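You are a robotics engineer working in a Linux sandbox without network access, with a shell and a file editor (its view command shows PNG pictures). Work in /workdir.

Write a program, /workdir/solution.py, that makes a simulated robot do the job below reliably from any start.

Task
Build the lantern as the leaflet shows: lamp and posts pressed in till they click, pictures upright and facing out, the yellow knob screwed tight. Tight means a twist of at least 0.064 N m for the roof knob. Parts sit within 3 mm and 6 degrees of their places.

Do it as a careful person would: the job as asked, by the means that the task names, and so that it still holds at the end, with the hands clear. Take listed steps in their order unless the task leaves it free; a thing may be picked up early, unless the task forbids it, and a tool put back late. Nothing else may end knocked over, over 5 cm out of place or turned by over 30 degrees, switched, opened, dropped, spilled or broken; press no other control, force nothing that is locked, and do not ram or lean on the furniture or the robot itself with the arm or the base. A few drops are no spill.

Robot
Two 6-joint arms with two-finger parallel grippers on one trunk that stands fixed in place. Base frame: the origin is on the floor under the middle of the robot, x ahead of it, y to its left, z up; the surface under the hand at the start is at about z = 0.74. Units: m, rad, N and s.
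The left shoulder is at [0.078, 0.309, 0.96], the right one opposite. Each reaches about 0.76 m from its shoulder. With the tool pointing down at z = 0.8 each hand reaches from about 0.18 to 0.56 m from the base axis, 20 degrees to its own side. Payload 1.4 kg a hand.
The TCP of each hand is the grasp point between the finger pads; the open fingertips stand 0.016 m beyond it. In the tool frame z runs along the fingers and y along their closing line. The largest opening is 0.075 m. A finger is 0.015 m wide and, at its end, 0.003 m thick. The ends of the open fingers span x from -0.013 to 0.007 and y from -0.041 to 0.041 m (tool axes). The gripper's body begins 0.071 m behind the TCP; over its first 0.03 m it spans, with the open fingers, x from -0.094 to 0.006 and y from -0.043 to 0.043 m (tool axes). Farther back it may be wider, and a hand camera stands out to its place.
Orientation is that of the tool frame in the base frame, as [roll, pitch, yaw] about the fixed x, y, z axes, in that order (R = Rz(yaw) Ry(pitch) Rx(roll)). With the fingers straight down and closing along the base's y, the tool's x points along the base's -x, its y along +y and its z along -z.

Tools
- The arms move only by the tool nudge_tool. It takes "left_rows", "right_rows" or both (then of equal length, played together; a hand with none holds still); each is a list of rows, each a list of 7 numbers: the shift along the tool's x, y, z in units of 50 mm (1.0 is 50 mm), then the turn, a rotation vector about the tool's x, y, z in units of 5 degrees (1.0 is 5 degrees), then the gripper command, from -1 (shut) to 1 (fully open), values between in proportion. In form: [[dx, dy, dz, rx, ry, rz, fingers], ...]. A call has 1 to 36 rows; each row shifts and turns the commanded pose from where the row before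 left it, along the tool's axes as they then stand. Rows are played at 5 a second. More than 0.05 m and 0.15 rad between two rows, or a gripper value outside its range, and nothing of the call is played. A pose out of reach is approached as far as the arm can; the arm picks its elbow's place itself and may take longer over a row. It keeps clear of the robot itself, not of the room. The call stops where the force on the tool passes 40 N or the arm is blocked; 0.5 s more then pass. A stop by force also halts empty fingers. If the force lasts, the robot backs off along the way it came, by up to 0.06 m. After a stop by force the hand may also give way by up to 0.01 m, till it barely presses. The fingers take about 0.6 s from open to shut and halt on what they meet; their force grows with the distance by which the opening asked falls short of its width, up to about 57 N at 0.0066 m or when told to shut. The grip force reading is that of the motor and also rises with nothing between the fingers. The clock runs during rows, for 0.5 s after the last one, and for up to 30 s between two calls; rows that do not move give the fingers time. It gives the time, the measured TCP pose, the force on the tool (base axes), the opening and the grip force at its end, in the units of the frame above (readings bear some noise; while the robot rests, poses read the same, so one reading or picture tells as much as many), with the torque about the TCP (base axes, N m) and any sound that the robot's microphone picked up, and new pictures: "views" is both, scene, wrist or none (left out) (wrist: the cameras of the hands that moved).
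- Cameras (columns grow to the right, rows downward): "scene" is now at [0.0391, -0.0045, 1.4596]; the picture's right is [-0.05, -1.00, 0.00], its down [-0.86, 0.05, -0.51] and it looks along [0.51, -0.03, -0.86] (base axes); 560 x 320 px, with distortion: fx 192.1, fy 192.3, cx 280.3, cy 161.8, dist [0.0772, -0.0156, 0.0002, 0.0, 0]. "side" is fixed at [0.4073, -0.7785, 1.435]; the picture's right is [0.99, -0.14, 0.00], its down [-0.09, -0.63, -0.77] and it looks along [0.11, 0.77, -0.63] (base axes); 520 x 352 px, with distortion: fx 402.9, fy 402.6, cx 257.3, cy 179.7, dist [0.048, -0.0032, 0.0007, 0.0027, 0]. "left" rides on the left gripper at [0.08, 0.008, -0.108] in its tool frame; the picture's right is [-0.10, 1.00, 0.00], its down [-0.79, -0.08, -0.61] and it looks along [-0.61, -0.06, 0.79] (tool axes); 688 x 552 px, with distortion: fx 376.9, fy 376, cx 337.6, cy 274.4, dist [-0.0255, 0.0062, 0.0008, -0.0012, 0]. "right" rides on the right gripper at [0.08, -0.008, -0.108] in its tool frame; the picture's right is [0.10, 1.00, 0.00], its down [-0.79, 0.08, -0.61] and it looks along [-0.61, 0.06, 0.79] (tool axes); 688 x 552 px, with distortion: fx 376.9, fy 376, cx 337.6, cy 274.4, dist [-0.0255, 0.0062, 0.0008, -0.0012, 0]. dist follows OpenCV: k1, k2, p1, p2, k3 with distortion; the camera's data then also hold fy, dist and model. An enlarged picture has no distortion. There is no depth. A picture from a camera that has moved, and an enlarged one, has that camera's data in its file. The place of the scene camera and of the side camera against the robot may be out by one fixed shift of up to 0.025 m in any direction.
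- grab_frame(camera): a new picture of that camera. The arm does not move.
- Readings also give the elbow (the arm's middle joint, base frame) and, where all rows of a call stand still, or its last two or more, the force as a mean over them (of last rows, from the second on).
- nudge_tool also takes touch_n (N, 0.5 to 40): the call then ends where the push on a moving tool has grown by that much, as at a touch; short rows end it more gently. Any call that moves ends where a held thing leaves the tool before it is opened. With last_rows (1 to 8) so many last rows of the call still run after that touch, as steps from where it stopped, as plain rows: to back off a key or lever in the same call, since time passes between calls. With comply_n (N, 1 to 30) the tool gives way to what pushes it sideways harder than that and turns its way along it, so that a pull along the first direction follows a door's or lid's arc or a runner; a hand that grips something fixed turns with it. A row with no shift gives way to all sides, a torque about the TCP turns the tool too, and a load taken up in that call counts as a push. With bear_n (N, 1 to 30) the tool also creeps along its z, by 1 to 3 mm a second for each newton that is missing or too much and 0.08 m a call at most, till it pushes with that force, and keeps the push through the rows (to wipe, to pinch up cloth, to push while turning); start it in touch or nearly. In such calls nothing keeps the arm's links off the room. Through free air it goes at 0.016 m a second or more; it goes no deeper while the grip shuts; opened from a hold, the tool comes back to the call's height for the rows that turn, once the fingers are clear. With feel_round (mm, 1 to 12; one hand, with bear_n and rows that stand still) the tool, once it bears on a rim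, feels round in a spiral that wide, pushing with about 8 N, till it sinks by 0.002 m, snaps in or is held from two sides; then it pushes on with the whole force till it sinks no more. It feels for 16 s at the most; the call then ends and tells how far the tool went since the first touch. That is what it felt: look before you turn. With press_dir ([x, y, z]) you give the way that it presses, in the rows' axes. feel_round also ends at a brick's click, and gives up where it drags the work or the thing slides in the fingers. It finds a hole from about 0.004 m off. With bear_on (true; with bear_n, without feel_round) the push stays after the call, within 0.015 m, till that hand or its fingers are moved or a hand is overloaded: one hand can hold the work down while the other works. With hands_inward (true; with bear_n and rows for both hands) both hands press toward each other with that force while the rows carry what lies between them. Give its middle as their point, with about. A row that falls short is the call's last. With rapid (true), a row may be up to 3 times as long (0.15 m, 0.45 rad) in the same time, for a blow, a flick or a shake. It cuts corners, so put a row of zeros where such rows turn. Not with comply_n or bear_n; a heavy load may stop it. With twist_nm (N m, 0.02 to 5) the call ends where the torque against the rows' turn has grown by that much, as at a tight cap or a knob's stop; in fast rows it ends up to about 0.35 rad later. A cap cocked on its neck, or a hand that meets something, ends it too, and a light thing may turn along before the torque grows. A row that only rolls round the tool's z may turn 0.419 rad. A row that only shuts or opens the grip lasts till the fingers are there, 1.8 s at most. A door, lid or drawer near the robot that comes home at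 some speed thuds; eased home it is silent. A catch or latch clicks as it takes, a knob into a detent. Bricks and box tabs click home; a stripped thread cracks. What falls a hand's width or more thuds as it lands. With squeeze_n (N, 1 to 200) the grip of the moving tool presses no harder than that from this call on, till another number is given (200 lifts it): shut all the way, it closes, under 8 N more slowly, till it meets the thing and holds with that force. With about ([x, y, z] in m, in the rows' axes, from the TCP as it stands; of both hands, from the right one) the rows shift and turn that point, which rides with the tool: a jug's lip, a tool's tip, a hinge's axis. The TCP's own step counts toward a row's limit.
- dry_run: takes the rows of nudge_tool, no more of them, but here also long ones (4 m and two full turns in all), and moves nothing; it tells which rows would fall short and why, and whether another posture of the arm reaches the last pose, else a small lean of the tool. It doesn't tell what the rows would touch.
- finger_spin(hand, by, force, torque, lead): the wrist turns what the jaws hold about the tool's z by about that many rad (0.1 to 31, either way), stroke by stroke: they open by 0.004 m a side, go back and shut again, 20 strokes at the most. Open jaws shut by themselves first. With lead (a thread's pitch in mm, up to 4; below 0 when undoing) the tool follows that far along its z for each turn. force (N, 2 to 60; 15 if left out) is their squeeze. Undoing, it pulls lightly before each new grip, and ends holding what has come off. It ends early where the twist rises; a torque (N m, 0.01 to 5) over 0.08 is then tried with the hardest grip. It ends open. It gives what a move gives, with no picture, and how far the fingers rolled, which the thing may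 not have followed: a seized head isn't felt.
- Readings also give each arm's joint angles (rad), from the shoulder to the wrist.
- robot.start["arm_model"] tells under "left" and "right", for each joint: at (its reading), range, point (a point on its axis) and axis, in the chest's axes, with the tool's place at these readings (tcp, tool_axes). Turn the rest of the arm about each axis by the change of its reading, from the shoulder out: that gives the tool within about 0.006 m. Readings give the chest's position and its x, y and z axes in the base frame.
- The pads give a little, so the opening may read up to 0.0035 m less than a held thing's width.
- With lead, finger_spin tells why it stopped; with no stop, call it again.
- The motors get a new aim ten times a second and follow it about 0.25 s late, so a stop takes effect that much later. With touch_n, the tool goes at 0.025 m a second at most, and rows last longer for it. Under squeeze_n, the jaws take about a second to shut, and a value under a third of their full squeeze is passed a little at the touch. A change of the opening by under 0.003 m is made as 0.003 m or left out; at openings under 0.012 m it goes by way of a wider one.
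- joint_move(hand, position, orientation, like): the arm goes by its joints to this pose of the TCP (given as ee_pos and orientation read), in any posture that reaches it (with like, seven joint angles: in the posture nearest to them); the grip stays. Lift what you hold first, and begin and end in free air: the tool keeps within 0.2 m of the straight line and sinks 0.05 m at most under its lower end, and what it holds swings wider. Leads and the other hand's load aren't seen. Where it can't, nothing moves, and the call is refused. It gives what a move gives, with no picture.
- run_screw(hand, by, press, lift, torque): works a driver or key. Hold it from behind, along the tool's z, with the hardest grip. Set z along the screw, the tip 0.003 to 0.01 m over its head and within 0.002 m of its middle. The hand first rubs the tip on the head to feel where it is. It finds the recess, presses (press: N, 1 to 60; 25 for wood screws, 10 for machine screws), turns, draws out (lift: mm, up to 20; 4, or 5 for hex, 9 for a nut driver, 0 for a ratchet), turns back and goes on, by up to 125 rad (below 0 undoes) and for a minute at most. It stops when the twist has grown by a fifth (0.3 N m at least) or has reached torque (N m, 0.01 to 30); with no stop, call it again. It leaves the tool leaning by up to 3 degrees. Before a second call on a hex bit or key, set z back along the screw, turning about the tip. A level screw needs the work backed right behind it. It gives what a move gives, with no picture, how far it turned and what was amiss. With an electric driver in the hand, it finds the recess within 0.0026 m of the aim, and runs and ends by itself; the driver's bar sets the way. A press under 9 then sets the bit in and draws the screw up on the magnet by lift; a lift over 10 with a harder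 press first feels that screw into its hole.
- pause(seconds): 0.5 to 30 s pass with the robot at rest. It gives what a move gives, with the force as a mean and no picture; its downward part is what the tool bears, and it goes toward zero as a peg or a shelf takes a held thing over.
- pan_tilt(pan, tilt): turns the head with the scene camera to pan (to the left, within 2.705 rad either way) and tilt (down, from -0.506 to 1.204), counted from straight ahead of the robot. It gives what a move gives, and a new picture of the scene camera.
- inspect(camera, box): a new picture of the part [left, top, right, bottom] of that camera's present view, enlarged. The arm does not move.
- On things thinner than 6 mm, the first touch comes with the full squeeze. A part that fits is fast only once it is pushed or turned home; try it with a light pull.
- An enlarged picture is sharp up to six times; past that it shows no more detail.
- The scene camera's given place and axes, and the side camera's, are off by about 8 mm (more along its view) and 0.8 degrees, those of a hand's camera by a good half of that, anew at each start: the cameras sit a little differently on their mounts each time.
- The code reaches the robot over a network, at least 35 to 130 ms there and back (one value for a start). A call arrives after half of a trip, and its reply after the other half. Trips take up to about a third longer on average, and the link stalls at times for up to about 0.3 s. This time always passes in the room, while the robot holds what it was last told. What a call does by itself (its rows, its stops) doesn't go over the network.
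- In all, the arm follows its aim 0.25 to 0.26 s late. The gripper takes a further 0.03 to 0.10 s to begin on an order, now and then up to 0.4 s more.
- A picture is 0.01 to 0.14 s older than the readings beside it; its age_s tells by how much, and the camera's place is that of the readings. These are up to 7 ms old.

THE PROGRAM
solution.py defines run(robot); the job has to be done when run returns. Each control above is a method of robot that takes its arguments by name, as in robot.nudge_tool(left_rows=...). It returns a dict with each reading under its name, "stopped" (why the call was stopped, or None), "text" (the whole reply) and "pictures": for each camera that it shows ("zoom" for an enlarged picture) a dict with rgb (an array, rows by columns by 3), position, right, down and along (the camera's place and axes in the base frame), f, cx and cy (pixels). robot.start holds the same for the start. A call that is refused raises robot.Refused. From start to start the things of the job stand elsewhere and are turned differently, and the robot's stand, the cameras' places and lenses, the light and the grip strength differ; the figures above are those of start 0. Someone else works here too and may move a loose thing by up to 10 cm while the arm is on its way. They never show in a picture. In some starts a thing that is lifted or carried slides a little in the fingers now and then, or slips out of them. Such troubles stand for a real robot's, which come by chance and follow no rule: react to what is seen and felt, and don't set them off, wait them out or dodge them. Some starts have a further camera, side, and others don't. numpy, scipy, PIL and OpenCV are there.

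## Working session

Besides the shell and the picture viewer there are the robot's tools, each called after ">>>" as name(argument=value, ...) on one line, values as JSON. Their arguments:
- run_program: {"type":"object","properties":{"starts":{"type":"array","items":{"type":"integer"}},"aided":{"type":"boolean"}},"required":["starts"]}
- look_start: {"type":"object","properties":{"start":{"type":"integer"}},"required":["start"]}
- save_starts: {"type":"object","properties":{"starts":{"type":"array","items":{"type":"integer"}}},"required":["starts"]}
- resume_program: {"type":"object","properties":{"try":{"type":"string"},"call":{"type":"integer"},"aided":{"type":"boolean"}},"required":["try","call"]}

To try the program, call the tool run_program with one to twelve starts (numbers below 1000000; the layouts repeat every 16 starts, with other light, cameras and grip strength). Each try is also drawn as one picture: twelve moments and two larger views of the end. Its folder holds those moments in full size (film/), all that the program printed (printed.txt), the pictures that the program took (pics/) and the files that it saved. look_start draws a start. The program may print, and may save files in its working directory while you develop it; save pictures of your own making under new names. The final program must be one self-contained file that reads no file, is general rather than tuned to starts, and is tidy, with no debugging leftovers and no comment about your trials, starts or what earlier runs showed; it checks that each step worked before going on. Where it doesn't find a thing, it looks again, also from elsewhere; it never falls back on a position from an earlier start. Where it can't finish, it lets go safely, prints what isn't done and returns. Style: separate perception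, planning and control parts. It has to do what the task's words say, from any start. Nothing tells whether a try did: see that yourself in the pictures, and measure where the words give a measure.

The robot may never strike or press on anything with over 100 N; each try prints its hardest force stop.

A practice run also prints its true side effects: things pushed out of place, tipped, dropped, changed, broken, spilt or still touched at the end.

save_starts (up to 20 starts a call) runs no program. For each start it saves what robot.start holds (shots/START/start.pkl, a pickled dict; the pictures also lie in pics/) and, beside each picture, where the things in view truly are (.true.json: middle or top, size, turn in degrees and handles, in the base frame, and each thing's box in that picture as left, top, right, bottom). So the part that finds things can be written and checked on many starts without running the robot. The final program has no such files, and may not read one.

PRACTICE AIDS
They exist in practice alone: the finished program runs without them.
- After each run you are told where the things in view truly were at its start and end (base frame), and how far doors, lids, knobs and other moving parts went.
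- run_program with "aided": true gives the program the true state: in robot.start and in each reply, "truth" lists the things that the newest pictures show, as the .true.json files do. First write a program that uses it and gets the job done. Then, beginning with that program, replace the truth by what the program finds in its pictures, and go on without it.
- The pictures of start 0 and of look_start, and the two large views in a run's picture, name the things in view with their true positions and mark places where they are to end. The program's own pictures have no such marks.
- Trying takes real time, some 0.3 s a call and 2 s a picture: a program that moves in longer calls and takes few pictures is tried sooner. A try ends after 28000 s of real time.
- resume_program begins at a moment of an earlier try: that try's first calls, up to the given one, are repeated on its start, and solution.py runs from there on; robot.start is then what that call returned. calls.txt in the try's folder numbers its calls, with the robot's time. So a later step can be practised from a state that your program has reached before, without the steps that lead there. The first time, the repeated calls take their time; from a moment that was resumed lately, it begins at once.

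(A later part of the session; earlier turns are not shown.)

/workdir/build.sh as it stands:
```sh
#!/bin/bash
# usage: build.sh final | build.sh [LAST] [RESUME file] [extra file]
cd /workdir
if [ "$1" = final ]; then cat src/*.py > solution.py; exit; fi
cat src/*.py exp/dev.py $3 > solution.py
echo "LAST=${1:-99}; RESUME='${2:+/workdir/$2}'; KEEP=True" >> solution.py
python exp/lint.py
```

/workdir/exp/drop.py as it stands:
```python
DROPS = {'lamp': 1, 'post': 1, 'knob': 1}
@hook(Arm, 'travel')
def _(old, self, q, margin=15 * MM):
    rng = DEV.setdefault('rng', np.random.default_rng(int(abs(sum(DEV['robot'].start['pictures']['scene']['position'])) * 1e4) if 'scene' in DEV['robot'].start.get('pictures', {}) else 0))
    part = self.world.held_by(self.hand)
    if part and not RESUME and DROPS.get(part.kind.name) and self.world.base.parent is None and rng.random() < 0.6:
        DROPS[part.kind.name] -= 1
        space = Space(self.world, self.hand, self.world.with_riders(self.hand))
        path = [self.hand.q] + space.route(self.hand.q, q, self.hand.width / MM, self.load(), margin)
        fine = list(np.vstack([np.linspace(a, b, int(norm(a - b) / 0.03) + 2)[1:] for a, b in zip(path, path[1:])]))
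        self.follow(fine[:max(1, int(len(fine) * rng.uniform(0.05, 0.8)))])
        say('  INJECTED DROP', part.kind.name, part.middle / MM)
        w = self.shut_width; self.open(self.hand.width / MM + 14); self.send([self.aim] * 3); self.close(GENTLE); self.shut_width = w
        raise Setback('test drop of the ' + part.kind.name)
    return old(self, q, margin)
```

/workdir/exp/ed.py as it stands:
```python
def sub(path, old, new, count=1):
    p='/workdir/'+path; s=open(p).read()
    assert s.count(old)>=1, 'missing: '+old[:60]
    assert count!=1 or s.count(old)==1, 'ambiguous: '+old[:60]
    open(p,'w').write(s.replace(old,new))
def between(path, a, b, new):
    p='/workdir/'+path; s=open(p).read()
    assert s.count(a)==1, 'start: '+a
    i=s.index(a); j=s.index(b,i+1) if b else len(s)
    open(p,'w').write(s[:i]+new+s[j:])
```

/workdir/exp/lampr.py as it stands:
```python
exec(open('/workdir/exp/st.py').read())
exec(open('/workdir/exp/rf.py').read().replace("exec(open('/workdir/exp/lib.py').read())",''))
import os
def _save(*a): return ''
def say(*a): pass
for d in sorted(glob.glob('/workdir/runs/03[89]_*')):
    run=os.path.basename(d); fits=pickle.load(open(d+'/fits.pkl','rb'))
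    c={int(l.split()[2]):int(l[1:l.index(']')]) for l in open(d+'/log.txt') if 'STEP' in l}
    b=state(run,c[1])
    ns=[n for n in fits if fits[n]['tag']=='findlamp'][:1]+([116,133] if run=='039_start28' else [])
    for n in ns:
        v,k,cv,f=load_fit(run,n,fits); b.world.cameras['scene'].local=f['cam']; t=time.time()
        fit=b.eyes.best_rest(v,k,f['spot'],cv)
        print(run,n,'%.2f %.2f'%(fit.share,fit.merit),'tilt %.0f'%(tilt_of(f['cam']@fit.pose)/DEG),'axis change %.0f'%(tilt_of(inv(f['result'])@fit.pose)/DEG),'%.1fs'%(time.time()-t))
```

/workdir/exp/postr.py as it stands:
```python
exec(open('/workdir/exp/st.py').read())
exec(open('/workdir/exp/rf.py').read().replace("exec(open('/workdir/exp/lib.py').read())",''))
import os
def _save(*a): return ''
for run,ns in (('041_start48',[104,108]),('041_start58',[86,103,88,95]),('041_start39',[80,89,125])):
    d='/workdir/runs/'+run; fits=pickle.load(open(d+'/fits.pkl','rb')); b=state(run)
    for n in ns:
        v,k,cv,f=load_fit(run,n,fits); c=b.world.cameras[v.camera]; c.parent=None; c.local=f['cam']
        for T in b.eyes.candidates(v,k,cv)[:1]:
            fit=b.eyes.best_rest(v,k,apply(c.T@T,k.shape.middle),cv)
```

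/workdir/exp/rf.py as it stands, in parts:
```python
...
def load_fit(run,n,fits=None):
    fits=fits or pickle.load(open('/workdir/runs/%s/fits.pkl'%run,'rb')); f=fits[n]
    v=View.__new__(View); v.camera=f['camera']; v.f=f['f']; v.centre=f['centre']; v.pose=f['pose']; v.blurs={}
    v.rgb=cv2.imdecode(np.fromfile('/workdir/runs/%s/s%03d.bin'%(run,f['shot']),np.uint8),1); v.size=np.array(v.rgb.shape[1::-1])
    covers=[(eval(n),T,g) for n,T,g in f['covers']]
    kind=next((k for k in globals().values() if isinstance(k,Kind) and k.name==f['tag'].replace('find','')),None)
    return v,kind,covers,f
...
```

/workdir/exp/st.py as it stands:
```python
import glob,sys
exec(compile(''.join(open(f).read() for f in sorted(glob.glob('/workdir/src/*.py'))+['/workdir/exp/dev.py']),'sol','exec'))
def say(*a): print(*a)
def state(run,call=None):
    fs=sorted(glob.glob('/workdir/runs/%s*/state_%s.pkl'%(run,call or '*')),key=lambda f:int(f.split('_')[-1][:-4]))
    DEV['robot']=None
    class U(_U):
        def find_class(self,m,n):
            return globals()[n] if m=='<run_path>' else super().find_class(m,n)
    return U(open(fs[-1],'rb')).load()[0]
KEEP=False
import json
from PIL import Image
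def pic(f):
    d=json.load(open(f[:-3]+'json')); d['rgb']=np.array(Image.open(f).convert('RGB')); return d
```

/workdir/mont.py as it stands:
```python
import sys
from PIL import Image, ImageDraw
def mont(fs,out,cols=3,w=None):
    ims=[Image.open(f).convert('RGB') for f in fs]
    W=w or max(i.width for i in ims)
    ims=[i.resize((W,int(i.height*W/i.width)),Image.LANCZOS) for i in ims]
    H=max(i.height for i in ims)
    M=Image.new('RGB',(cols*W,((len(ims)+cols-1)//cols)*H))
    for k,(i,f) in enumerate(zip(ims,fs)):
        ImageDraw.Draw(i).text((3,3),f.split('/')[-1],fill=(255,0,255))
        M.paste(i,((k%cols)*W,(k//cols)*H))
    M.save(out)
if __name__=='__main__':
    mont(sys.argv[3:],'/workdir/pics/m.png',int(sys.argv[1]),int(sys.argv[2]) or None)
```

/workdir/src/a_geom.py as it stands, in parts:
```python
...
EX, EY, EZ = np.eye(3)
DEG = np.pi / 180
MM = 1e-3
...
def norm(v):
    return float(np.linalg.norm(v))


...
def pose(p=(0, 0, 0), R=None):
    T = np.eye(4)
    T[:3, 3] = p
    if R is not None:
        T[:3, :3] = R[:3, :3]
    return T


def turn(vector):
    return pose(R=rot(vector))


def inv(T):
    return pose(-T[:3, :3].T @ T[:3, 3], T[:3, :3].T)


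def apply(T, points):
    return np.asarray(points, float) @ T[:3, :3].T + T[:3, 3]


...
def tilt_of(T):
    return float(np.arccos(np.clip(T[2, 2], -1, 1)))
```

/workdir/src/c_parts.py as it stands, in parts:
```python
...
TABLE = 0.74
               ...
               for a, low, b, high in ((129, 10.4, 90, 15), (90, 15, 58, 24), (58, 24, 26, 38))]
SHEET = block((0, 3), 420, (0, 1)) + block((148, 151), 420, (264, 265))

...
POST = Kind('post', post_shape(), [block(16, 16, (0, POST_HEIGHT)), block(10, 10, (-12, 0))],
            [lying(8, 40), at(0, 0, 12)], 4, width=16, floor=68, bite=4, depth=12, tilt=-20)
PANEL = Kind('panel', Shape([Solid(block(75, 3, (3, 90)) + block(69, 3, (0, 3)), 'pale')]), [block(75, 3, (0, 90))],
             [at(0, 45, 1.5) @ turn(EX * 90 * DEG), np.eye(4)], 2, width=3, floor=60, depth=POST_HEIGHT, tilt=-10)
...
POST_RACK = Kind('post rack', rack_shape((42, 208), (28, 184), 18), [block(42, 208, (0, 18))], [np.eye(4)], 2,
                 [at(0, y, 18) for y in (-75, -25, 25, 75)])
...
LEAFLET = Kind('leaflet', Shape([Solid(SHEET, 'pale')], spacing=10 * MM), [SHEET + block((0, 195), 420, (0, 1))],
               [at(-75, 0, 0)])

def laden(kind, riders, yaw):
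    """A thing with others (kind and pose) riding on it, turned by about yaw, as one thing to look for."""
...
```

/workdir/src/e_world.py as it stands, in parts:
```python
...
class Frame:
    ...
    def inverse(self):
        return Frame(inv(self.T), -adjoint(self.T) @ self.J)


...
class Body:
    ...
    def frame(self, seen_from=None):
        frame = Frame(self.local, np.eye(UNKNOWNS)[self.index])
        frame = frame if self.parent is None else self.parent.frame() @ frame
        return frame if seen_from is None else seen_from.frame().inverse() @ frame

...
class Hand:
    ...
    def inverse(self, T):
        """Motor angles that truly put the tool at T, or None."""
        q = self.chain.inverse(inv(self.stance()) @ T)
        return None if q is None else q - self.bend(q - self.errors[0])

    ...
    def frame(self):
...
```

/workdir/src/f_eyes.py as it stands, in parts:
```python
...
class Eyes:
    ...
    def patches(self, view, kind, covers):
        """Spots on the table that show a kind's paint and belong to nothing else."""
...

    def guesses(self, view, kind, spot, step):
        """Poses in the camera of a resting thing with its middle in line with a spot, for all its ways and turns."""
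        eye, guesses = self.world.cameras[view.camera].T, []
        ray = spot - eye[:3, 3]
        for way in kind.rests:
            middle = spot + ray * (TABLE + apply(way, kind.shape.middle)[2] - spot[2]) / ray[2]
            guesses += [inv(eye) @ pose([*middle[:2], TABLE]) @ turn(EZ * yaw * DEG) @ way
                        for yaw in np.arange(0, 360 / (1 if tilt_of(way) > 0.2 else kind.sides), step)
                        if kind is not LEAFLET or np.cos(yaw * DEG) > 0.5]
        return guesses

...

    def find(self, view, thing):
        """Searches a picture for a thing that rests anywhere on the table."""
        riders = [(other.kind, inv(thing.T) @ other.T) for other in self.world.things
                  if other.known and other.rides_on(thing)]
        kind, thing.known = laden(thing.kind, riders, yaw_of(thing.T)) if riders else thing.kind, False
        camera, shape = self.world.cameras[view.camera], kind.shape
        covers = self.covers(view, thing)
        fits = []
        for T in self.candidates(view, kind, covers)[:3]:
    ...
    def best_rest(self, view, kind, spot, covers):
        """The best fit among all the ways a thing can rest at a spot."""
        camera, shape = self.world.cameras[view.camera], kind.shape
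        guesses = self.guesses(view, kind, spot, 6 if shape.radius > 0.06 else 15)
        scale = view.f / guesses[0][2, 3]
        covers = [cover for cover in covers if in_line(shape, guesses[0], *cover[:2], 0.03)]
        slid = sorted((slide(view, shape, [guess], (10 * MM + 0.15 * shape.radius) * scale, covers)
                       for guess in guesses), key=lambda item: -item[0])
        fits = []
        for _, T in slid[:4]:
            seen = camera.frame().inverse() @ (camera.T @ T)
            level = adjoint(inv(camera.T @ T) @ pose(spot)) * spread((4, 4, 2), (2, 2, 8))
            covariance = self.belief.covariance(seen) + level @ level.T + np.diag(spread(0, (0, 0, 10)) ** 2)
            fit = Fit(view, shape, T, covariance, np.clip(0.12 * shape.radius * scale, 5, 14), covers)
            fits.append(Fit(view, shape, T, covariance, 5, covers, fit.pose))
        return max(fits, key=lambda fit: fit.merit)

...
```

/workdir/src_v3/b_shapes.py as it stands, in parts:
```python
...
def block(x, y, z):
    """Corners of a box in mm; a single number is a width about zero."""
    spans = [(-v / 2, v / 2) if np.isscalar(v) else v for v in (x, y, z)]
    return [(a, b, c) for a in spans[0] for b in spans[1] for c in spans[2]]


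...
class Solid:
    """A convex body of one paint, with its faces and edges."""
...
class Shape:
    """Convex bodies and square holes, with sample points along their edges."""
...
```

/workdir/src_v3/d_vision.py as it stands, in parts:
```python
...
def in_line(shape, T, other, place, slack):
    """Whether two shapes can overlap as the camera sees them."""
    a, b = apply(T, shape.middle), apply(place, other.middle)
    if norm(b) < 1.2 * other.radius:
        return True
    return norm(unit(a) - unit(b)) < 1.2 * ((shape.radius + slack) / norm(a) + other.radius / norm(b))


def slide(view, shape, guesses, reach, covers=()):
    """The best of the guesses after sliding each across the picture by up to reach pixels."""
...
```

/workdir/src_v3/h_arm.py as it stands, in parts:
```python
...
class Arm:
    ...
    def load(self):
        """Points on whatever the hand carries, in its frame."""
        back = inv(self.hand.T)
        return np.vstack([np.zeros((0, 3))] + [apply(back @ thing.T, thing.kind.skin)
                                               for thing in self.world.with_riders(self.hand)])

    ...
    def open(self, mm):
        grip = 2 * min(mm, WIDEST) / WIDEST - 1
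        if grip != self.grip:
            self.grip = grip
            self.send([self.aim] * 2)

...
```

View /workdir/pics/m.png

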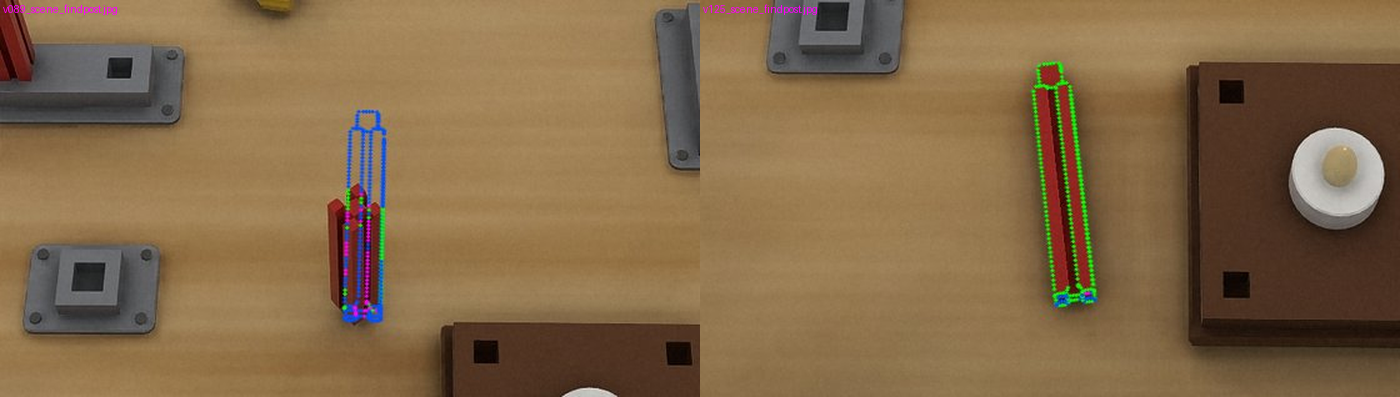

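```bash
cd /workdir && python - <<'EOF'
exec(open('/workdir/exp/ed.py').read())
between('src/f_eyes.py','''    def guesses(self, view, kind, spot, step):''','''    def find(self, view, thing):''','''    def guesses(self, view, kind, way, spot, step):
        """Poses in the camera, at all turns, of a thing that rests in some way with its middle in line with a spot."""
        eye = self.world.cameras[view.camera].T
        ray = spot - eye[:3, 3]
        middle = spot + ray * (TABLE + apply(way, kind.shape.middle)[2] - spot[2]) / ray[2]
        return [inv(eye) @ pose([*middle[:2], TABLE]) @ turn(EZ * yaw * DEG) @ way
                for yaw in np.arange(0, 360 / (1 if tilt_of(way) > 0.2 else kind.sides), step)
                if kind is not LEAFLET or np.cos(yaw * DEG) > 0.5]

    def candidates(self, view, kind, covers):
        """Rough poses in the camera at which a kind's outline shows, the likeliest first."""
        rough, step = [], 10 if kind.shape.radius > 0.05 else 30
        for spot in self.patches(view, kind, covers):
            guesses = [guess for way in kind.rests for guess in self.guesses(view, kind, way, spot, step)]
            reach = (0.8 * kind.shape.radius + 3 * MM) * view.f / guesses[0][2, 3]
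            rough.append(slide(view, kind.shape, guesses, reach, covers))
        return [T for _, T in sorted(rough, key=lambda item: -item[0])]

''')
between('src/f_eyes.py','''        guesses = self.guesses(view, kind, spot, 6 if''','''            seen = camera.frame().inverse() @ (camera.T @ T)''','''        ways = [self.guesses(view, kind, way, spot, 6 if shape.radius > 0.05 else 15) for way in kind.rests]
        scale = view.f / ways[0][0][2, 3]
        reach = (10 * MM + (0.45 if ways[1:] else 0.15) * shape.radius) * scale
        covers = [cover for cover in covers if in_line(shape, ways[0][0], *cover[:2], 0.03)]
        slid = [sorted((slide(view, shape, [guess], reach, covers) for guess in guesses), key=lambda item: -item[0])
                for guesses in ways]
        fits = []
        for T in [T for ranked in slid for _, T in ranked[:4]]:
''')
EOF
sed -n '/def guesses/,/def find_pictures/p' src/f_eyes.py; python exp/postr.py; sed -i "s/03\[89\]_\*/04[0]_*/; s/ns=\[n for n in fits if fits\[n\]\['tag'\]=='findlamp'\]\[:1\].*/ns=[n for n in fits if fits[n]['tag'] in ('findlamp','findknob') and fits[n]['camera']=='scene']/; s/print(run,n,/print(run,n,k.name,/" exp/lampr.py; python exp/lampr.py
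```

```text
    def guesses(self, view, kind, way, spot, step):
        """Poses in the camera, at all turns, of a thing that rests in some way with its middle in line with a spot."""
        eye = self.world.cameras[view.camera].T
        ray = spot - eye[:3, 3]
        middle = spot + ray * (TABLE + apply(way, kind.shape.middle)[2] - spot[2]) / ray[2]
        return [inv(eye) @ pose([*middle[:2], TABLE]) @ turn(EZ * yaw * DEG) @ way
                for yaw in np.arange(0, 360 / (1 if tilt_of(way) > 0.2 else kind.sides), step)
                if kind is not LEAFLET or np.cos(yaw * DEG) > 0.5]

    def candidates(self, view, kind, covers):
        """Rough poses in the camera at which a kind's outline shows, the likeliest first."""
        rough, step = [], 10 if kind.shape.radius > 0.05 else 30
        for spot in self.patches(view, kind, covers):
            guesses = [guess for way in kind.rests for guess in self.guesses(view, kind, way, spot, step)]
            reach = (0.8 * kind.shape.radius + 3 * MM) * view.f / guesses[0][2, 3]
            rough.append(slide(view, kind.shape, guesses, reach, covers))
        return [T for _, T in sorted(rough, key=lambda item: -item[0])]

    def find(self, view, thing):
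        """Searches a picture for a thing that rests anywhere on the table."""
        riders = [(other.kind, inv(thing.T) @ other.T) for other in self.world.things
                  if other.known and other.rides_on(thing)]
        kind, thing.known = laden(thing.kind, riders, yaw_of(thing.T)) if riders else thing.kind, False
        camera, shape = self.world.cameras[view.camera], kind.shape
        covers = self.covers(view, thing)
        fits = []
        for T in self.candidates(view, kind, covers)[:3]:
            spot = apply(camera.T @ T, shape.middle)
            close = self.close_up(view.camera, apply(camera.T @ T, shape.corners), 15 * MM + 0.15 * shape.radius)
            if close is not None:
                fits.append(self.best_rest(close, kind, spot, covers))
                if fits[-1].merit > 0.7:
                    break
        fit = max(fits, key=lambda fit: fit.merit, default=None)
        if fit is None or fit.merit < 0.58:
            return False
        before = thing.T
        thing.put(camera.frame() @ fit.pose)
        thing.loosen(spread(30, 15), pose(thing.middle))
        self.take(Sighting(fit, shape), lambda: thing.frame(camera))
        thing.rest()
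        if tilt_of(thing.T) < 0.2:
            turned = yaw_of(thing.T) - yaw_of(before)
            thing.put(thing.frame() @ turn(EZ * (wrap(turned, 2 * np.pi / kind.sides) - turned)))
        elif kind is LAMP:
            self.reverse_lamp(view.camera, thing)
        thing.known = True
        return True

    def best_rest(self, view, kind, spot, covers):
        """The best fit among all the ways a thing can rest at a spot."""
        camera, shape = self.world.cameras[view.camera], kind.shape
        ways = [self.guesses(view, kind, way, spot, 6 if shape.radius > 0.05 else 15) for way in kind.rests]
        scale = view.f / ways[0][0][2, 3]
        reach = (10 * MM + (0.45 if ways[1:] else 0.15) * shape.radius) * scale
        covers = [cover for cover in covers if in_line(shape, ways[0][0], *cover[:2], 0.03)]
        slid = [sorted((slide(view, shape, [guess], reach, covers) for guess in guesses), key=lambda item: -item[0])
                for guesses in ways]
        fits = []
        for T in [T for ranked in slid for _, T in ranked[:4]]:
            seen = camera.frame().inverse() @ (camera.T @ T)
            level = adjoint(inv(camera.T @ T) @ pose(spot)) * spread((4, 4, 2), (2, 2, 8))
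            covariance = self.belief.covariance(seen) + level @ level.T + np.diag(spread(0, (0, 0, 10)) ** 2)
            fit = Fit(view, shape, T, covariance, np.clip(0.12 * shape.radius * scale, 5, 14), covers)
            fits.append(Fit(view, shape, T, covariance, 5, covers, fit.pose))
        return max(fits, key=lambda fit: fit.merit)

    def find_pictures(self, panels):
     find scene post 0.69/235 [452.8   9.6 792.1] yaw 8 tilt 1
     find scene post 0.98/397 [449.   11.3 791.8] yaw 42 tilt 1
     find scene post 0.69/290 [426.9  16.9 791.7] yaw 31 tilt 2
     find scene post 0.73/157 [427.9  19.7 792.2] yaw 3 tilt 1
     find left post 0.94/228 [426.1  17.  792.4] yaw 55 tilt 1
     find left post 0.94/314 [426.1  17.9 791.8] yaw 55 tilt 1
     find scene post 0.61/147 [356.3  26.7 792.3] yaw 79 tilt 2
     find scene post 0.60/157 [357.1  26.4 792.2] yaw 79 tilt 1
     find scene post 0.99/264 [289.5  44.6 747.2] yaw 85 tilt 90
040_start33 7 lamp 0.98 0.98 tilt 90 axis change 0 0.4s
040_start33 31 lamp 0.95 0.95 tilt 90 axis change 0 0.4s
040_start35 7 lamp 1.00 1.00 tilt 90 axis change 0 0.4s
040_start35 8 knob 0.96 0.96 tilt 107 axis change 22 0.4s
040_start35 263 knob 0.91 0.91 tilt 1 axis change 0 0.3s
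040_start37 7 lamp 0.99 0.99 tilt 90 axis change 0 0.4s
040_start37 8 knob 1.00 0.78 tilt 90 axis change 2 0.4s
040_start37 26 lamp 1.00 1.00 tilt 90 axis change 0 0.5s
040_start38 7 lamp 0.91 0.91 tilt 90 axis change 0 0.4s
040_start38 8 knob 0.85 0.85 tilt 90 axis change 0 0.3s
040_start39 7 lamp 1.00 1.01 tilt 90 axis change 0 0.4s
040_start39 8 knob 0.91 0.91 tilt 89 axis change 0 0.3s
040_start40 7 lamp 1.00 1.00 tilt 90 axis change 0 0.4s
040_start40 8 knob 0.94 0.94 tilt 90 axis change 0 0.3s
040_start41 7 lamp 0.98 0.98 tilt 90 axis change 0 0.4s
040_start41 8 knob 0.89 0.89 tilt 90 axis change 0 0.4s
040_start41 54 knob 0.90 0.90 tilt 90 axis change 0 0.4s
040_start41 279 knob 0.99 0.99 tilt 110 axis change 20 0.3s
040_start41 283 knob 0.99 0.99 tilt 110 axis change 20 0.3s
040_start41 289 knob 0.99 0.99 tilt 110 axis change 20 0.3s
040_start41 295 knob 0.99 0.99 tilt 110 axis change 21 0.3s
040_start41 301 knob 1.00 1.00 tilt 110 axis change 20 0.3s
040_start41 307 knob 0.99 0.99 tilt 110 axis change 21 0.3s
040_start41 311 knob 0.99 0.99 tilt 110 axis change 22 0.3s
040_start41 317 knob 0.99 0.99 tilt 110 axis change 20 0.3s
040_start41 321 knob 1.00 1.00 tilt 110 axis change 21 0.3s
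040_start43 7 lamp 0.97 0.97 tilt 90 axis change 0 0.3s
040_start43 8 knob 0.91 0.91 tilt 90 axis change 0 0.3s
040_start44 7 lamp 1.00 1.00 tilt 90 axis change 1 0.4s
040_start44 8 knob 0.92 0.92 tilt 90 axis change 0 0.3s
040_start45 7 lamp 1.00 1.00 tilt 90 axis change 0 0.4s
040_start45 8 knob 0.87 0.87 tilt 90 axis change 0 0.3s
040_start46 7 lamp 1.00 0.80 tilt 90 axis change 124 0.5s
040_start46 8 knob 0.90 0.90 tilt 91 axis change 0 0.3s
040_start46 21 lamp 0.73 0.55 tilt 33 axis change 111 0.5s
040_start47 7 lamp 1.00 1.00 tilt 90 axis change 0 0.4s
040_start47 8 knob 0.91 0.90 tilt 90 axis change 0 0.4s
```

```bash
cd /workdir && python - <<'EOF'
exec(open('/workdir/exp/ed.py').read())
sub('src/f_eyes.py','''        slid = [sorted((slide(view, shape, [guess], reach, covers) for guess in guesses), key=lambda item: -item[0])
                for guesses in ways]
        fits = []
        for T in [T for ranked in slid for _, T in ranked[:4]]:
''','''        starts, fits = [], []
        for guesses in ways:
            rough = [slide(view, shape, [guess], reach, covers)[1] for guess in guesses]
            fine = [slide(view, shape, [T], 4 * MM * scale, covers) for T in rough]
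            starts += sorted(fine, key=lambda item: -item[0])[:4]
        for _, T in starts:
''')
EOF
python exp/postr.py;  python exp/lampr.py | awk '$10>3 || $5<0.85'; grep knob runs/040_start35/log.txt | head -12
cat > exp/allr.py <<'EOF'
exec(open('/workdir/exp/st.py').read())
exec(open('/workdir/exp/rf.py').read().replace("exec(open('/workdir/exp/lib.py').read())",''))
import os
def _save(*a): return ''
def say(*a): pass
for d in sorted(glob.glob('/workdir/runs/'+sys.argv[1])):
    run=os.path.basename(d); fits=pickle.load(open(d+'/fits.pkl','rb'))
    c={int(l.split()[2]):int(l[1:l.index(']')]) for l in open(d+'/log.txt') if 'STEP' in l}
    b=state(run,c[2]); o=[]
    for n in [n for n in fits if fits[n]['tag'].startswith('find') and n<9]:
        v,k,cv,f=load_fit(run,n,fits); b.world.cameras['scene'].local=f['cam']; t=time.time()
        fit=b.eyes.best_rest(v,k,f['spot'],cv)
        o.append('%s %.2f %.1f %.1fs'%(k.name[:5],fit.merit,norm(apply(fit.pose,k.shape.middle)-apply(f['result'],k.shape.middle))/MM,time.time()-t))
    print(run,' | '.join(o))
EOF
python exp/allr.py '04*'
```

```text
     find scene post 0.99/377 [449.7  11.3 790.6] yaw 42 tilt 0
     find scene post 0.99/393 [448.8  11.3 792. ] yaw 42 tilt 1
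     find scene post 0.98/424 [426.5  16.6 790.4] yaw 55 tilt 1
     find scene post 0.98/424 [426.5  16.5 790.4] yaw 55 tilt 1
     find left post 0.95/231 [426.1  17.  792.4] yaw 55 tilt 1
     find left post 0.94/314 [426.1  17.8 791.7] yaw 55 tilt 1
     find scene post 0.96/396 [352.7  28.8 790.8] yaw 40 tilt 1
     find scene post 0.96/402 [352.3  28.4 790.6] yaw 40 tilt 1
     find scene post 0.99/263 [289.4  44.6 747.4] yaw 90 tilt 90
040_start37 8 knob 1.00 0.78 tilt 90 axis change 0 0.6s
040_start41 279 knob 0.99 0.99 tilt 110 axis change 20 0.4s
040_start41 283 knob 0.99 0.99 tilt 110 axis change 19 0.5s
040_start41 289 knob 1.00 1.00 tilt 110 axis change 20 0.4s
040_start41 295 knob 0.99 0.99 tilt 110 axis change 21 0.5s
040_start41 301 knob 0.99 0.99 tilt 110 axis change 20 0.4s
040_start41 307 knob 0.99 0.99 tilt 110 axis change 21 0.5s
040_start41 311 knob 0.99 0.99 tilt 110 axis change 22 0.4s
040_start41 317 knob 0.99 0.99 tilt 110 axis change 19 0.5s
040_start41 321 knob 1.00 1.00 tilt 110 axis change 21 0.4s
040_start46 7 lamp 0.97 0.79 tilt 90 axis change 124 0.9s
040_start46 21 lamp 1.00 0.80 tilt 90 axis change 1 0.9s
[16]     v008 find scene knob 0.96/133 [555.1 191.2 751.2] yaw 84 tilt 90
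[39]     v022 scene knob ok 0.98/143 [0] [-0.1 -0.2 -0. ] [ 1.1 -2.1 -0.1]
[66]     v032 scene knob ok 0.99/142 [0] [-0.  -0.1 -0. ] [-1.1  1.6 -0. ]
[122]     v055 scene knob ok 0.97/145 [0] [-0.1  0.   0. ] [ 0.4 -0.6  0. ]
[124]     v057 scene knob ok 0.96/144 [0] [-0.1 -0.   0. ] [-0.   0.1  0. ]
[171]     v073 scene knob ok 0.98/144 [0] [ 0.  -0.1 -0. ] [-0.2 -0.  -0.1]
[415]     v228 scene knob ok 0.96/142 [0] [ 0.  -0.1 -0. ] [-0.1 -0.1 -0.2]
[457] STEP 14 the knob real 1304s
[459]     v252 scene knob ok 0.98/143 [0] [ 0.  -0.1 -0. ] [ 0.1 -0.3 -0.1]
[459]   PLAN knob from [566.8 201.7 752.4] left w25 c=0.9 tilt -47 yaw -58 -> [280. 170. 740.]  0.3s
[463]     v253 left knob ok 1.00/190 [2] [-1.   0.9 -0.3] [-0.7  1.2  0. ]
[468]     v254 left knob ok 0.95/166 [1] [-0.2  0.4 -0.2] [-0.   0.4  0.1]
040_start33 leafl 0.81 14.5 0.2s | roof 1.00 0.5 0.3s | base 1.00 0.0 0.3s | post  0.76 11.1 0.3s | panel 0.68 13.0 0.3s | stand 0.91 0.2 0.2s | lamp 0.98 0.7 0.6s
040_start35 leafl 0.79 3.6 0.2s | roof 1.00 0.6 0.3s | base 1.00 0.3 0.3s | post  0.76 13.9 0.2s | panel 0.71 9.0 0.3s | stand 0.91 0.3 0.2s | lamp 1.00 0.5 0.7s | knob 0.96 0.0 0.6s
040_start37 leafl 0.75 11.0 0.2s | roof 1.00 1.2 0.3s | base 1.00 0.0 0.2s | post  0.75 14.9 0.2s | panel 0.63 10.3 0.3s | stand 0.86 0.1 0.2s | lamp 0.99 0.5 0.7s | knob 0.78 2.2 0.6s
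040_start38 leafl 0.94 15.1 0.2s | roof 1.00 2.7 0.3s | base 0.99 0.2 0.2s | post  0.73 18.5 0.2s | panel 0.65 20.1 0.3s | stand 0.91 0.6 0.2s | lamp 0.91 0.1 0.7s | knob 0.85 2.2 0.4s
040_start39 leafl 0.89 0.1 0.1s | roof 1.00 3.1 0.3s | base 0.99 0.0 0.3s | post  0.76 9.8 0.2s | panel 0.62 12.8 0.3s | stand 0.91 0.3 0.2s | lamp 1.01 0.5 0.8s | knob 0.92 0.5 0.4s
040_start40 leafl 0.89 1.8 0.2s | roof 1.00 2.9 0.3s | base 0.99 0.0 0.3s | post  0.76 10.9 0.2s | panel 0.70 10.4 0.3s | stand 0.91 0.2 0.2s | lamp 1.00 0.8 0.7s | knob 0.95 0.1 0.4s
040_start41 leafl 0.92 9.0 0.2s | roof 1.00 0.2 0.3s | base 1.00 0.0 0.2s | post  0.72 15.5 0.2s | panel 0.62 20.4 0.3s | stand 0.91 0.8 0.2s | lamp 0.98 1.7 0.8s | knob 0.89 0.7 0.6s
040_start43 leafl 0.83 0.2 0.2s | roof 1.00 0.5 0.3s | base 0.90 0.4 0.2s | post  0.78 15.7 0.2s | panel 0.70 12.7 0.4s | stand 0.93 0.0 0.2s | lamp 0.97 0.3 0.6s | knob 0.91 0.8 0.4s
040_start44 leafl 0.85 1.6 0.2s | roof 1.00 0.2 0.3s | base 1.00 0.4 0.3s | post  0.75 17.4 0.2s | panel 0.69 13.0 0.3s | stand 0.95 0.9 0.1s | lamp 1.00 0.8 0.7s | knob 0.93 0.6 0.4s
040_start45 leafl 0.63 39.0 0.2s | roof 1.00 0.0 0.3s | base 1.00 0.2 0.3s | post  0.74 13.8 0.2s | panel 0.67 9.5 0.3s | stand 0.93 0.2 0.2s | lamp 1.00 0.1 0.8s | knob 0.86 0.5 0.5s
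040_start46 leafl 0.79 0.7 0.2s | roof 1.00 2.1 0.3s | base 1.00 0.0 0.3s | post  0.75 16.3 0.2s | panel 0.66 12.7 0.3s | stand 0.82 0.3 0.2s | lamp 0.78 21.7 0.9s | knob 0.93 0.3 0.5s
040_start47 leafl 0.76 4.4 0.2s | roof 1.00 0.3 0.3s | base 0.99 0.1 0.3s | post  0.73 16.2 0.2s | panel 0.69 6.8 0.3s | stand 0.89 0.5 0.2s | lamp 1.00 1.9 0.7s | knob 0.90 0.6 0.6s
041_start39 leafl 0.85 3.5 0.2s | roof 1.00 3.6 0.3s | base 0.99 0.0 0.3s | post  0.75 12.5 0.2s | panel 0.58 11.7 0.3s | stand 0.89 0.0 0.1s | lamp 1.01 0.2 0.7s | knob 0.88 0.4 0.5s
041_start48 leafl 0.83 12.8 0.2s | roof 1.00 0.4 0.3s | base 0.99 0.3 0.2s | post  0.78 14.7 0.2s | panel 0.68 13.2 0.3s | stand 0.86 0.4 0.2s | lamp 0.98 1.4 0.6s | knob 0.98 1.0 0.5s
041_start49 leafl 0.87 2.2 0.2s | roof 1.00 0.3 0.3s | base 0.99 0.0 0.3s | post  0.71 13.5 0.2s | panel 0.65 11.6 0.4s | stand 0.82 0.5 0.2s | lamp 0.97 1.8 0.8s
041_start50 leafl 0.88 15.1 0.1s | roof 1.00 0.4 0.3s | base 1.00 0.2 0.2s | post  0.75 14.8 0.3s | panel 0.54 12.3 0.3s | stand 0.89 0.2 0.2s | lamp 1.00 0.0 0.7s | knob 0.99 0.4 0.6s
041_start51 leafl 0.91 3.0 0.1s | roof 1.00 1.6 0.3s | base 0.82 0.5 0.3s | post  0.73 11.9 0.3s | panel 0.61 11.3 0.3s | stand 0.91 0.0 0.2s | lamp 1.00 0.5 0.6s | knob 0.95 0.5 0.6s
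041_start52 leafl 0.84 12.3 0.1s | roof 1.00 2.8 0.3s | base 1.00 0.1 0.2s | post  0.77 8.9 0.2s | panel 0.57 11.6 0.3s | stand 0.89 0.8 0.2s | lamp 1.00 0.1 0.7s | knob 0.99 0.1 0.4s
041_start58 leafl 0.86 4.5 0.1s | roof 1.00 0.1 0.3s | base 0.95 0.1 0.3s | post  0.72 17.1 0.2s | panel 0.69 9.5 0.3s | stand 0.91 0.1 0.2s | lamp 1.00 0.9 0.6s | knob 1.00 0.2 0.4s
041_start59 leafl 0.84 0.5 0.1s | roof 1.00 0.2 0.3s | base 0.92 0.2 0.2s | post  0.78 13.8 0.2s | panel 0.71 8.9 0.3s | stand 0.91 0.0 0.2s | lamp 0.99 0.7 0.6s | knob 0.92 1.0 0.5s
```

```bash
cd /workdir && python - <<'EOF'
exec(open('/workdir/exp/ed.py').read())
sub('exp/allr.py','''        fit=b.eyes''','''        if 'rack' in k.name:
            k=laden(k,[(POST if k is POST_RACK else PANEL,s) for s in k.slots],0)
        old=[l for l in open(d+'/log.txt') if ' v%03d '%n in l][0].split('/')[0][-4:]
        if k.name not in ('leaflet','post rack','panel rack','base'): continue
        fit=b.eyes''')
sub('exp/allr.py','''o.append('%s %.2f %.1f %.1fs'%(k.name[:5],fit.merit,''','''o.append('%s %s>%.2f %.1f %.1fs'%(k.name[:5],old,fit.share,''')
EOF
python exp/allr.py '04*'; python mont.py 3 500 runs/040_start45/v001* runs/040_start38/v001* runs/040_start33/v001*
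```

```text
040_start33 leafl 0.91>0.81 14.5 0.2s | base 1.00>1.00 0.0 0.3s | post  0.87>0.87 0.0 0.5s | panel 0.92>0.92 0.7 0.5s
040_start35 leafl 0.85>0.79 3.6 0.1s | base 1.00>1.00 0.3 0.2s | post  0.86>0.87 0.3 0.5s | panel 0.90>0.90 0.1 0.5s
040_start37 leafl 0.81>0.75 11.0 0.2s | base 1.00>1.00 0.0 0.2s | post  0.85>0.86 0.1 0.5s | panel 0.90>0.89 0.7 0.5s
040_start38 leafl 0.89>0.94 15.1 0.2s | base 0.99>0.99 0.2 0.2s | post  0.77>0.77 0.4 0.5s | panel 0.90>0.91 0.0 0.5s
040_start39 leafl 0.90>0.89 0.1 0.2s | base 0.99>0.99 0.0 0.2s | post  0.84>0.86 0.1 0.5s | panel 0.92>0.91 0.2 0.5s
040_start40 leafl 0.89>0.89 1.8 0.2s | base 0.99>0.99 0.0 0.2s | post  0.91>0.91 0.0 0.5s | panel 0.92>0.92 0.0 0.6s
040_start41 leafl 0.95>0.92 9.0 0.2s | base 1.00>1.00 0.0 0.3s | post  0.89>0.89 0.4 0.5s | panel 0.92>0.92 0.1 0.6s
040_start43 leafl 0.83>0.83 0.2 0.2s | base 0.88>0.90 0.4 0.3s | post  0.87>0.87 0.2 0.5s | panel 0.91>0.91 0.1 0.7s
040_start44 leafl 0.87>0.85 1.6 0.2s | base 1.00>1.00 0.4 0.3s | post  0.82>0.80 0.0 0.5s | panel 0.88>0.88 0.1 0.6s
040_start45 leafl 0.95>0.63 39.0 0.2s | base 1.00>1.00 0.2 0.3s | post  0.76>0.74 5.2 0.5s | panel 0.91>0.89 0.4 0.5s
040_start46 leafl 0.79>0.79 0.7 0.2s | base 1.00>1.00 0.0 0.3s | post  0.85>0.84 0.1 0.5s | panel 0.90>0.90 0.2 0.5s
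040_start47 leafl 0.86>0.76 4.4 0.2s | base 0.99>0.99 0.1 0.2s | post  0.84>0.84 0.2 0.5s | panel 0.91>0.91 0.0 0.6s
041_start39 leafl 0.89>0.85 3.5 0.2s | base 0.99>0.99 0.0 0.2s | post  0.82>0.82 0.2 0.5s | panel 0.91>0.91 0.3 0.6s
041_start48 leafl 0.87>0.83 12.8 0.2s | base 0.99>0.99 0.3 0.3s | post  0.82>0.82 0.2 0.6s | panel 0.92>0.90 0.4 0.6s
041_start49 leafl 0.86>0.87 2.2 0.2s | base 0.99>0.99 0.0 0.3s | post  0.84>0.85 0.3 0.5s | panel 0.89>0.88 0.3 0.6s
041_start50 leafl 0.94>0.88 15.1 0.2s | base 1.00>1.00 0.2 0.3s | post  0.88>0.89 0.7 0.5s | panel 0.93>0.93 0.0 0.6s
041_start51 leafl 0.86>0.91 3.0 0.2s | base 0.86>0.82 0.5 0.3s | post  0.74>0.72 0.3 0.5s | panel 0.93>0.93 0.1 0.6s
041_start52 leafl 0.96>0.84 12.3 0.2s | base 1.00>1.00 0.1 0.3s | post  0.83>0.85 0.1 0.5s | panel 0.92>0.93 0.5 0.6s
041_start58 leafl 0.87>0.86 4.5 0.2s | base 0.96>0.95 0.1 0.3s | post  0.83>0.84 0.1 0.5s | panel 0.89>0.89 1.1 0.6s
041_start59 leafl 0.82>0.84 0.5 0.2s | base 0.93>0.92 0.2 0.3s | post  0.78>0.78 0.2 0.6s | panel 0.86>0.86 0.5 0.7s
```

View /workdir/pics/m.png

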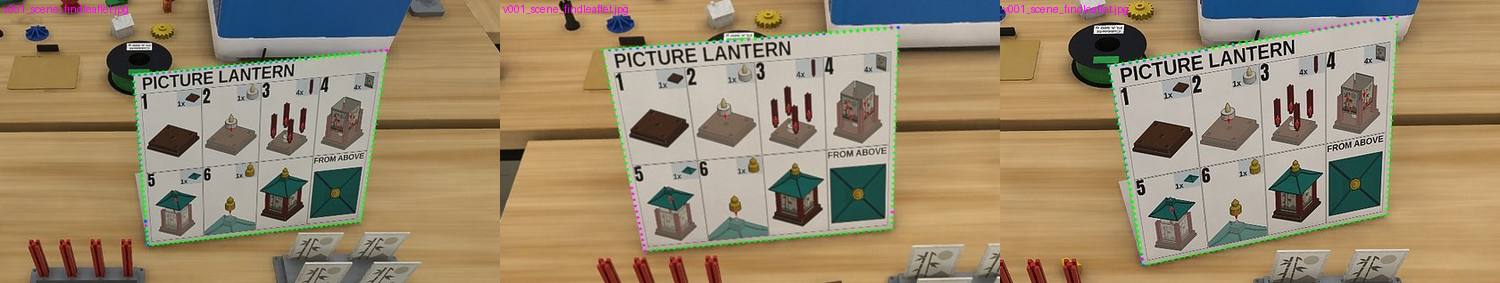

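```bash
cd /workdir && cat > exp/leaf.py <<'EOF'
exec(open('/workdir/exp/allr.py').read().split('for d in')[0])
D=[]
for d in sorted(glob.glob('/workdir/runs/04*')):
    run=os.path.basename(d); fits=pickle.load(open(d+'/fits.pkl','rb'))
    c={int(l.split()[2]):int(l[1:l.index(']')]) for l in open(d+'/log.txt') if 'STEP' in l}
    b=state(run,c[2]); v,k,cv,f=load_fit(run,1,fits); C=b.world.cameras['scene'].T
    T=C@f['result']; print(run,T[:3,3]/MM,Rotation.from_matrix(T[:3,:3]).as_euler('xyz')/DEG)
    b=state(run,c[1]) if 0 else b
    D.append((b,v,f))
def tryit(w,h,x,x0=0):
    S=block((0,3),w,(x0,x0+1))+block((x,x+3),w,(h-1,h))
    LEAFLET.shape=Shape([Solid(S,'pale')],spacing=10*MM); o=[]
    for b,v,f in D:
        fit=b.eyes.best_rest(v,LEAFLET,f['spot'],[]); T=b.world.cameras['scene'].T@fit.pose
        o.append((fit.share,T[2,3]/MM-740,Rotation.from_matrix(T[:3,:3]).as_euler('xyz')[1]/DEG))
    o=np.array(o); print(w,h,x,'share %.2f min %.2f z %.1f pitch %.1f'%(o[:,0].mean(),o[:,0].min(),o[:,1].mean(),o[:,2].mean()))
for a in ((420,265,148),(410,265,148),(430,265,148),(420,258,148),(420,272,148),(420,265,135),(420,265,160)): tryit(*a)
EOF
python exp/leaf.py; python - <<'EOF'
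import json,glob
for f in sorted(glob.glob('/workdir/shots/*/pics/*scene.true.json'))[:6]:
    d=json.load(open(f))
    for t in (d if isinstance(d,list) else d.get('things',d)):
        if 'leaf' in str(t)[:60]: print(t)
EOF
```

```text
040_start33 [ 597.1 -158.9  737.2] [-0.7 -0.2 13. ]
040_start35 [ 629.3 -142.6  737. ] [-0.9 -1.3 -8.8]
040_start37 [647.2 -48.2 737.6] [ -0.7  -1.8 -10.9]
040_start38 [666.7  21.6 736.9] [-0.3 -1.8  4.9]
040_start39 [609.4  -5.9 735.7] [ 0.  -1.9  4. ]
040_start40 [614.7  21.5 736. ] [ 0.1 -1.5 -9. ]
040_start41 [587.   26.9 736.6] [-0.1  1.1  7. ]
040_start43 [ 641.6 -209.2  737.1] [-1.  -0.2  1.7]
040_start44 [ 611.6 -285.1  737.8] [-0.6  0.2  9.4]
040_start45 [ 571.  -195.3  737. ] [-0.6  0.2  7.4]
040_start46 [634.8  25.2 737.3] [-0.5 -1.5 -0.3]
040_start47 [597.1 -43.6 738.3] [-0.7 -1.  -0.5]
041_start39 [642.7  14.5 736. ] [ 0.  -2.1  6.1]
041_start48 [ 637.6 -133.7  738. ] [-0.6 -0.  14.9]
041_start49 [ 597.3 -158.2  737.6] [-0.8 -0.2 12.6]
041_start50 [ 636.7 -151.1  734.9] [ 0.6  1.2 15.4]
041_start51 [ 626.7 -145.9  736.9] [-0.7 -1.6 -9.2]
041_start52 [613.1  24.2 736.9] [-0.4 -1.6 10.4]
041_start58 [ 619.8 -156.6  738.1] [-1.  -0.5 -2. ]
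041_start59 [ 640.9 -211.7  737.2] [-1.1 -0.4  1.9]
420 265 148 share 0.85 min 0.77 z -3.0 pitch -0.8
410 265 148 share 0.79 min 0.68 z -2.8 pitch -0.6
430 265 148 share 0.92 min 0.64 z -5.1 pitch 1.2
420 258 148 share 0.88 min 0.40 z 6.5 pitch 1.6
420 272 148 share 0.78 min 0.69 z -8.7 pitch -2.0
420 265 135 share 0.94 min 0.61 z 6.4 pitch 3.6
420 265 160 share 0.80 min 0.65 z -9.9 pitch -2.9
{'name': 'leaflet', 'centre': [0.695, -0.129, 0.873], 'size': [0.42, 0.193, 0.265], 'yaw': -76.0, 'tilt': 0, 'foot_top_z': [0.74, 1.005], 'box': [259, -3, 408, 113]}
{'name': 'leaflet', 'centre': [0.706, -0.274, 0.873], 'size': [0.42, 0.193, 0.265], 'yaw': -81.0, 'tilt': 0, 'foot_top_z': [0.74, 1.005], 'box': [229, 5, 358, 136]}
{'name': 'leaflet', 'centre': [0.674, -0.184, 0.873], 'size': [0.42, 0.193, 0.265], 'yaw': -82.0, 'tilt': 0, 'foot_top_z': [0.74, 1.005], 'box': [228, 28, 336, 134]}
```

```bash
cd /workdir && sed -i 's/^for a in .*/for a in ((420,262,139),(420,265,139),(420,264,141),(420,265,142),(423,265,141),(420,267,139)): tryit(*a)/; s/; print(run,T\[:3,3\].*//' exp/leaf.py && python exp/leaf.py
```

```text
420 262 139 share 0.91 min 0.39 z 9.0 pitch 3.2
420 265 139 share 0.96 min 0.85 z 4.8 pitch 2.4
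420 264 141 share 0.94 min 0.59 z 3.3 pitch 1.8
420 265 142 share 0.96 min 0.86 z 2.5 pitch 1.4
423 265 141 share 0.96 min 0.72 z 1.3 pitch 2.3
420 267 139 share 0.96 min 0.82 z 2.4 pitch 1.9
```

```bash
cd /workdir && sed -i 's/block((148, 151), 420, (264, 265))/block((143, 146), 420, (264, 265))/; s/\[at(-75, 0, 0)\])/[at(-73, 0, 0)])/' src/c_parts.py && python exp/allr.py '04*' | cut -c1-40 && ./build.sh 99 "" exp/drop.py && ./build.sh final && awk 'length>120' solution.py; ./build.sh 99 "" exp/drop.py
```

```text
040_start33 leafl 0.91>0.90 7.3 0.2s | b
040_start35 leafl 0.85>0.99 3.4 0.2s | b
040_start37 leafl 0.81>0.81 6.6 0.2s | b
040_start38 leafl 0.89>0.73 20.6 0.2s | 
040_start39 leafl 0.90>0.99 2.4 0.2s | b
040_start40 leafl 0.89>1.00 3.1 0.2s | b
040_start41 leafl 0.95>0.95 10.7 0.2s | 
040_start43 leafl 0.83>0.89 2.7 0.2s | b
040_start44 leafl 0.87>0.96 3.1 0.2s | b
040_start45 leafl 0.95>0.78 27.0 0.2s | 
040_start46 leafl 0.79>0.99 2.1 0.2s | b
040_start47 leafl 0.86>0.91 4.4 0.2s | b
041_start39 leafl 0.89>0.99 2.5 0.2s | b
041_start48 leafl 0.87>0.87 8.8 0.2s | b
041_start49 leafl 0.86>0.96 2.4 0.2s | b
041_start50 leafl 0.94>0.99 16.7 0.2s | 
041_start51 leafl 0.86>1.00 2.4 0.2s | b
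041_start52 leafl 0.96>0.95 4.0 0.2s | b
041_start58 leafl 0.87>0.87 3.9 0.2s | b
041_start59 leafl 0.82>0.93 2.5 0.2s | b
```

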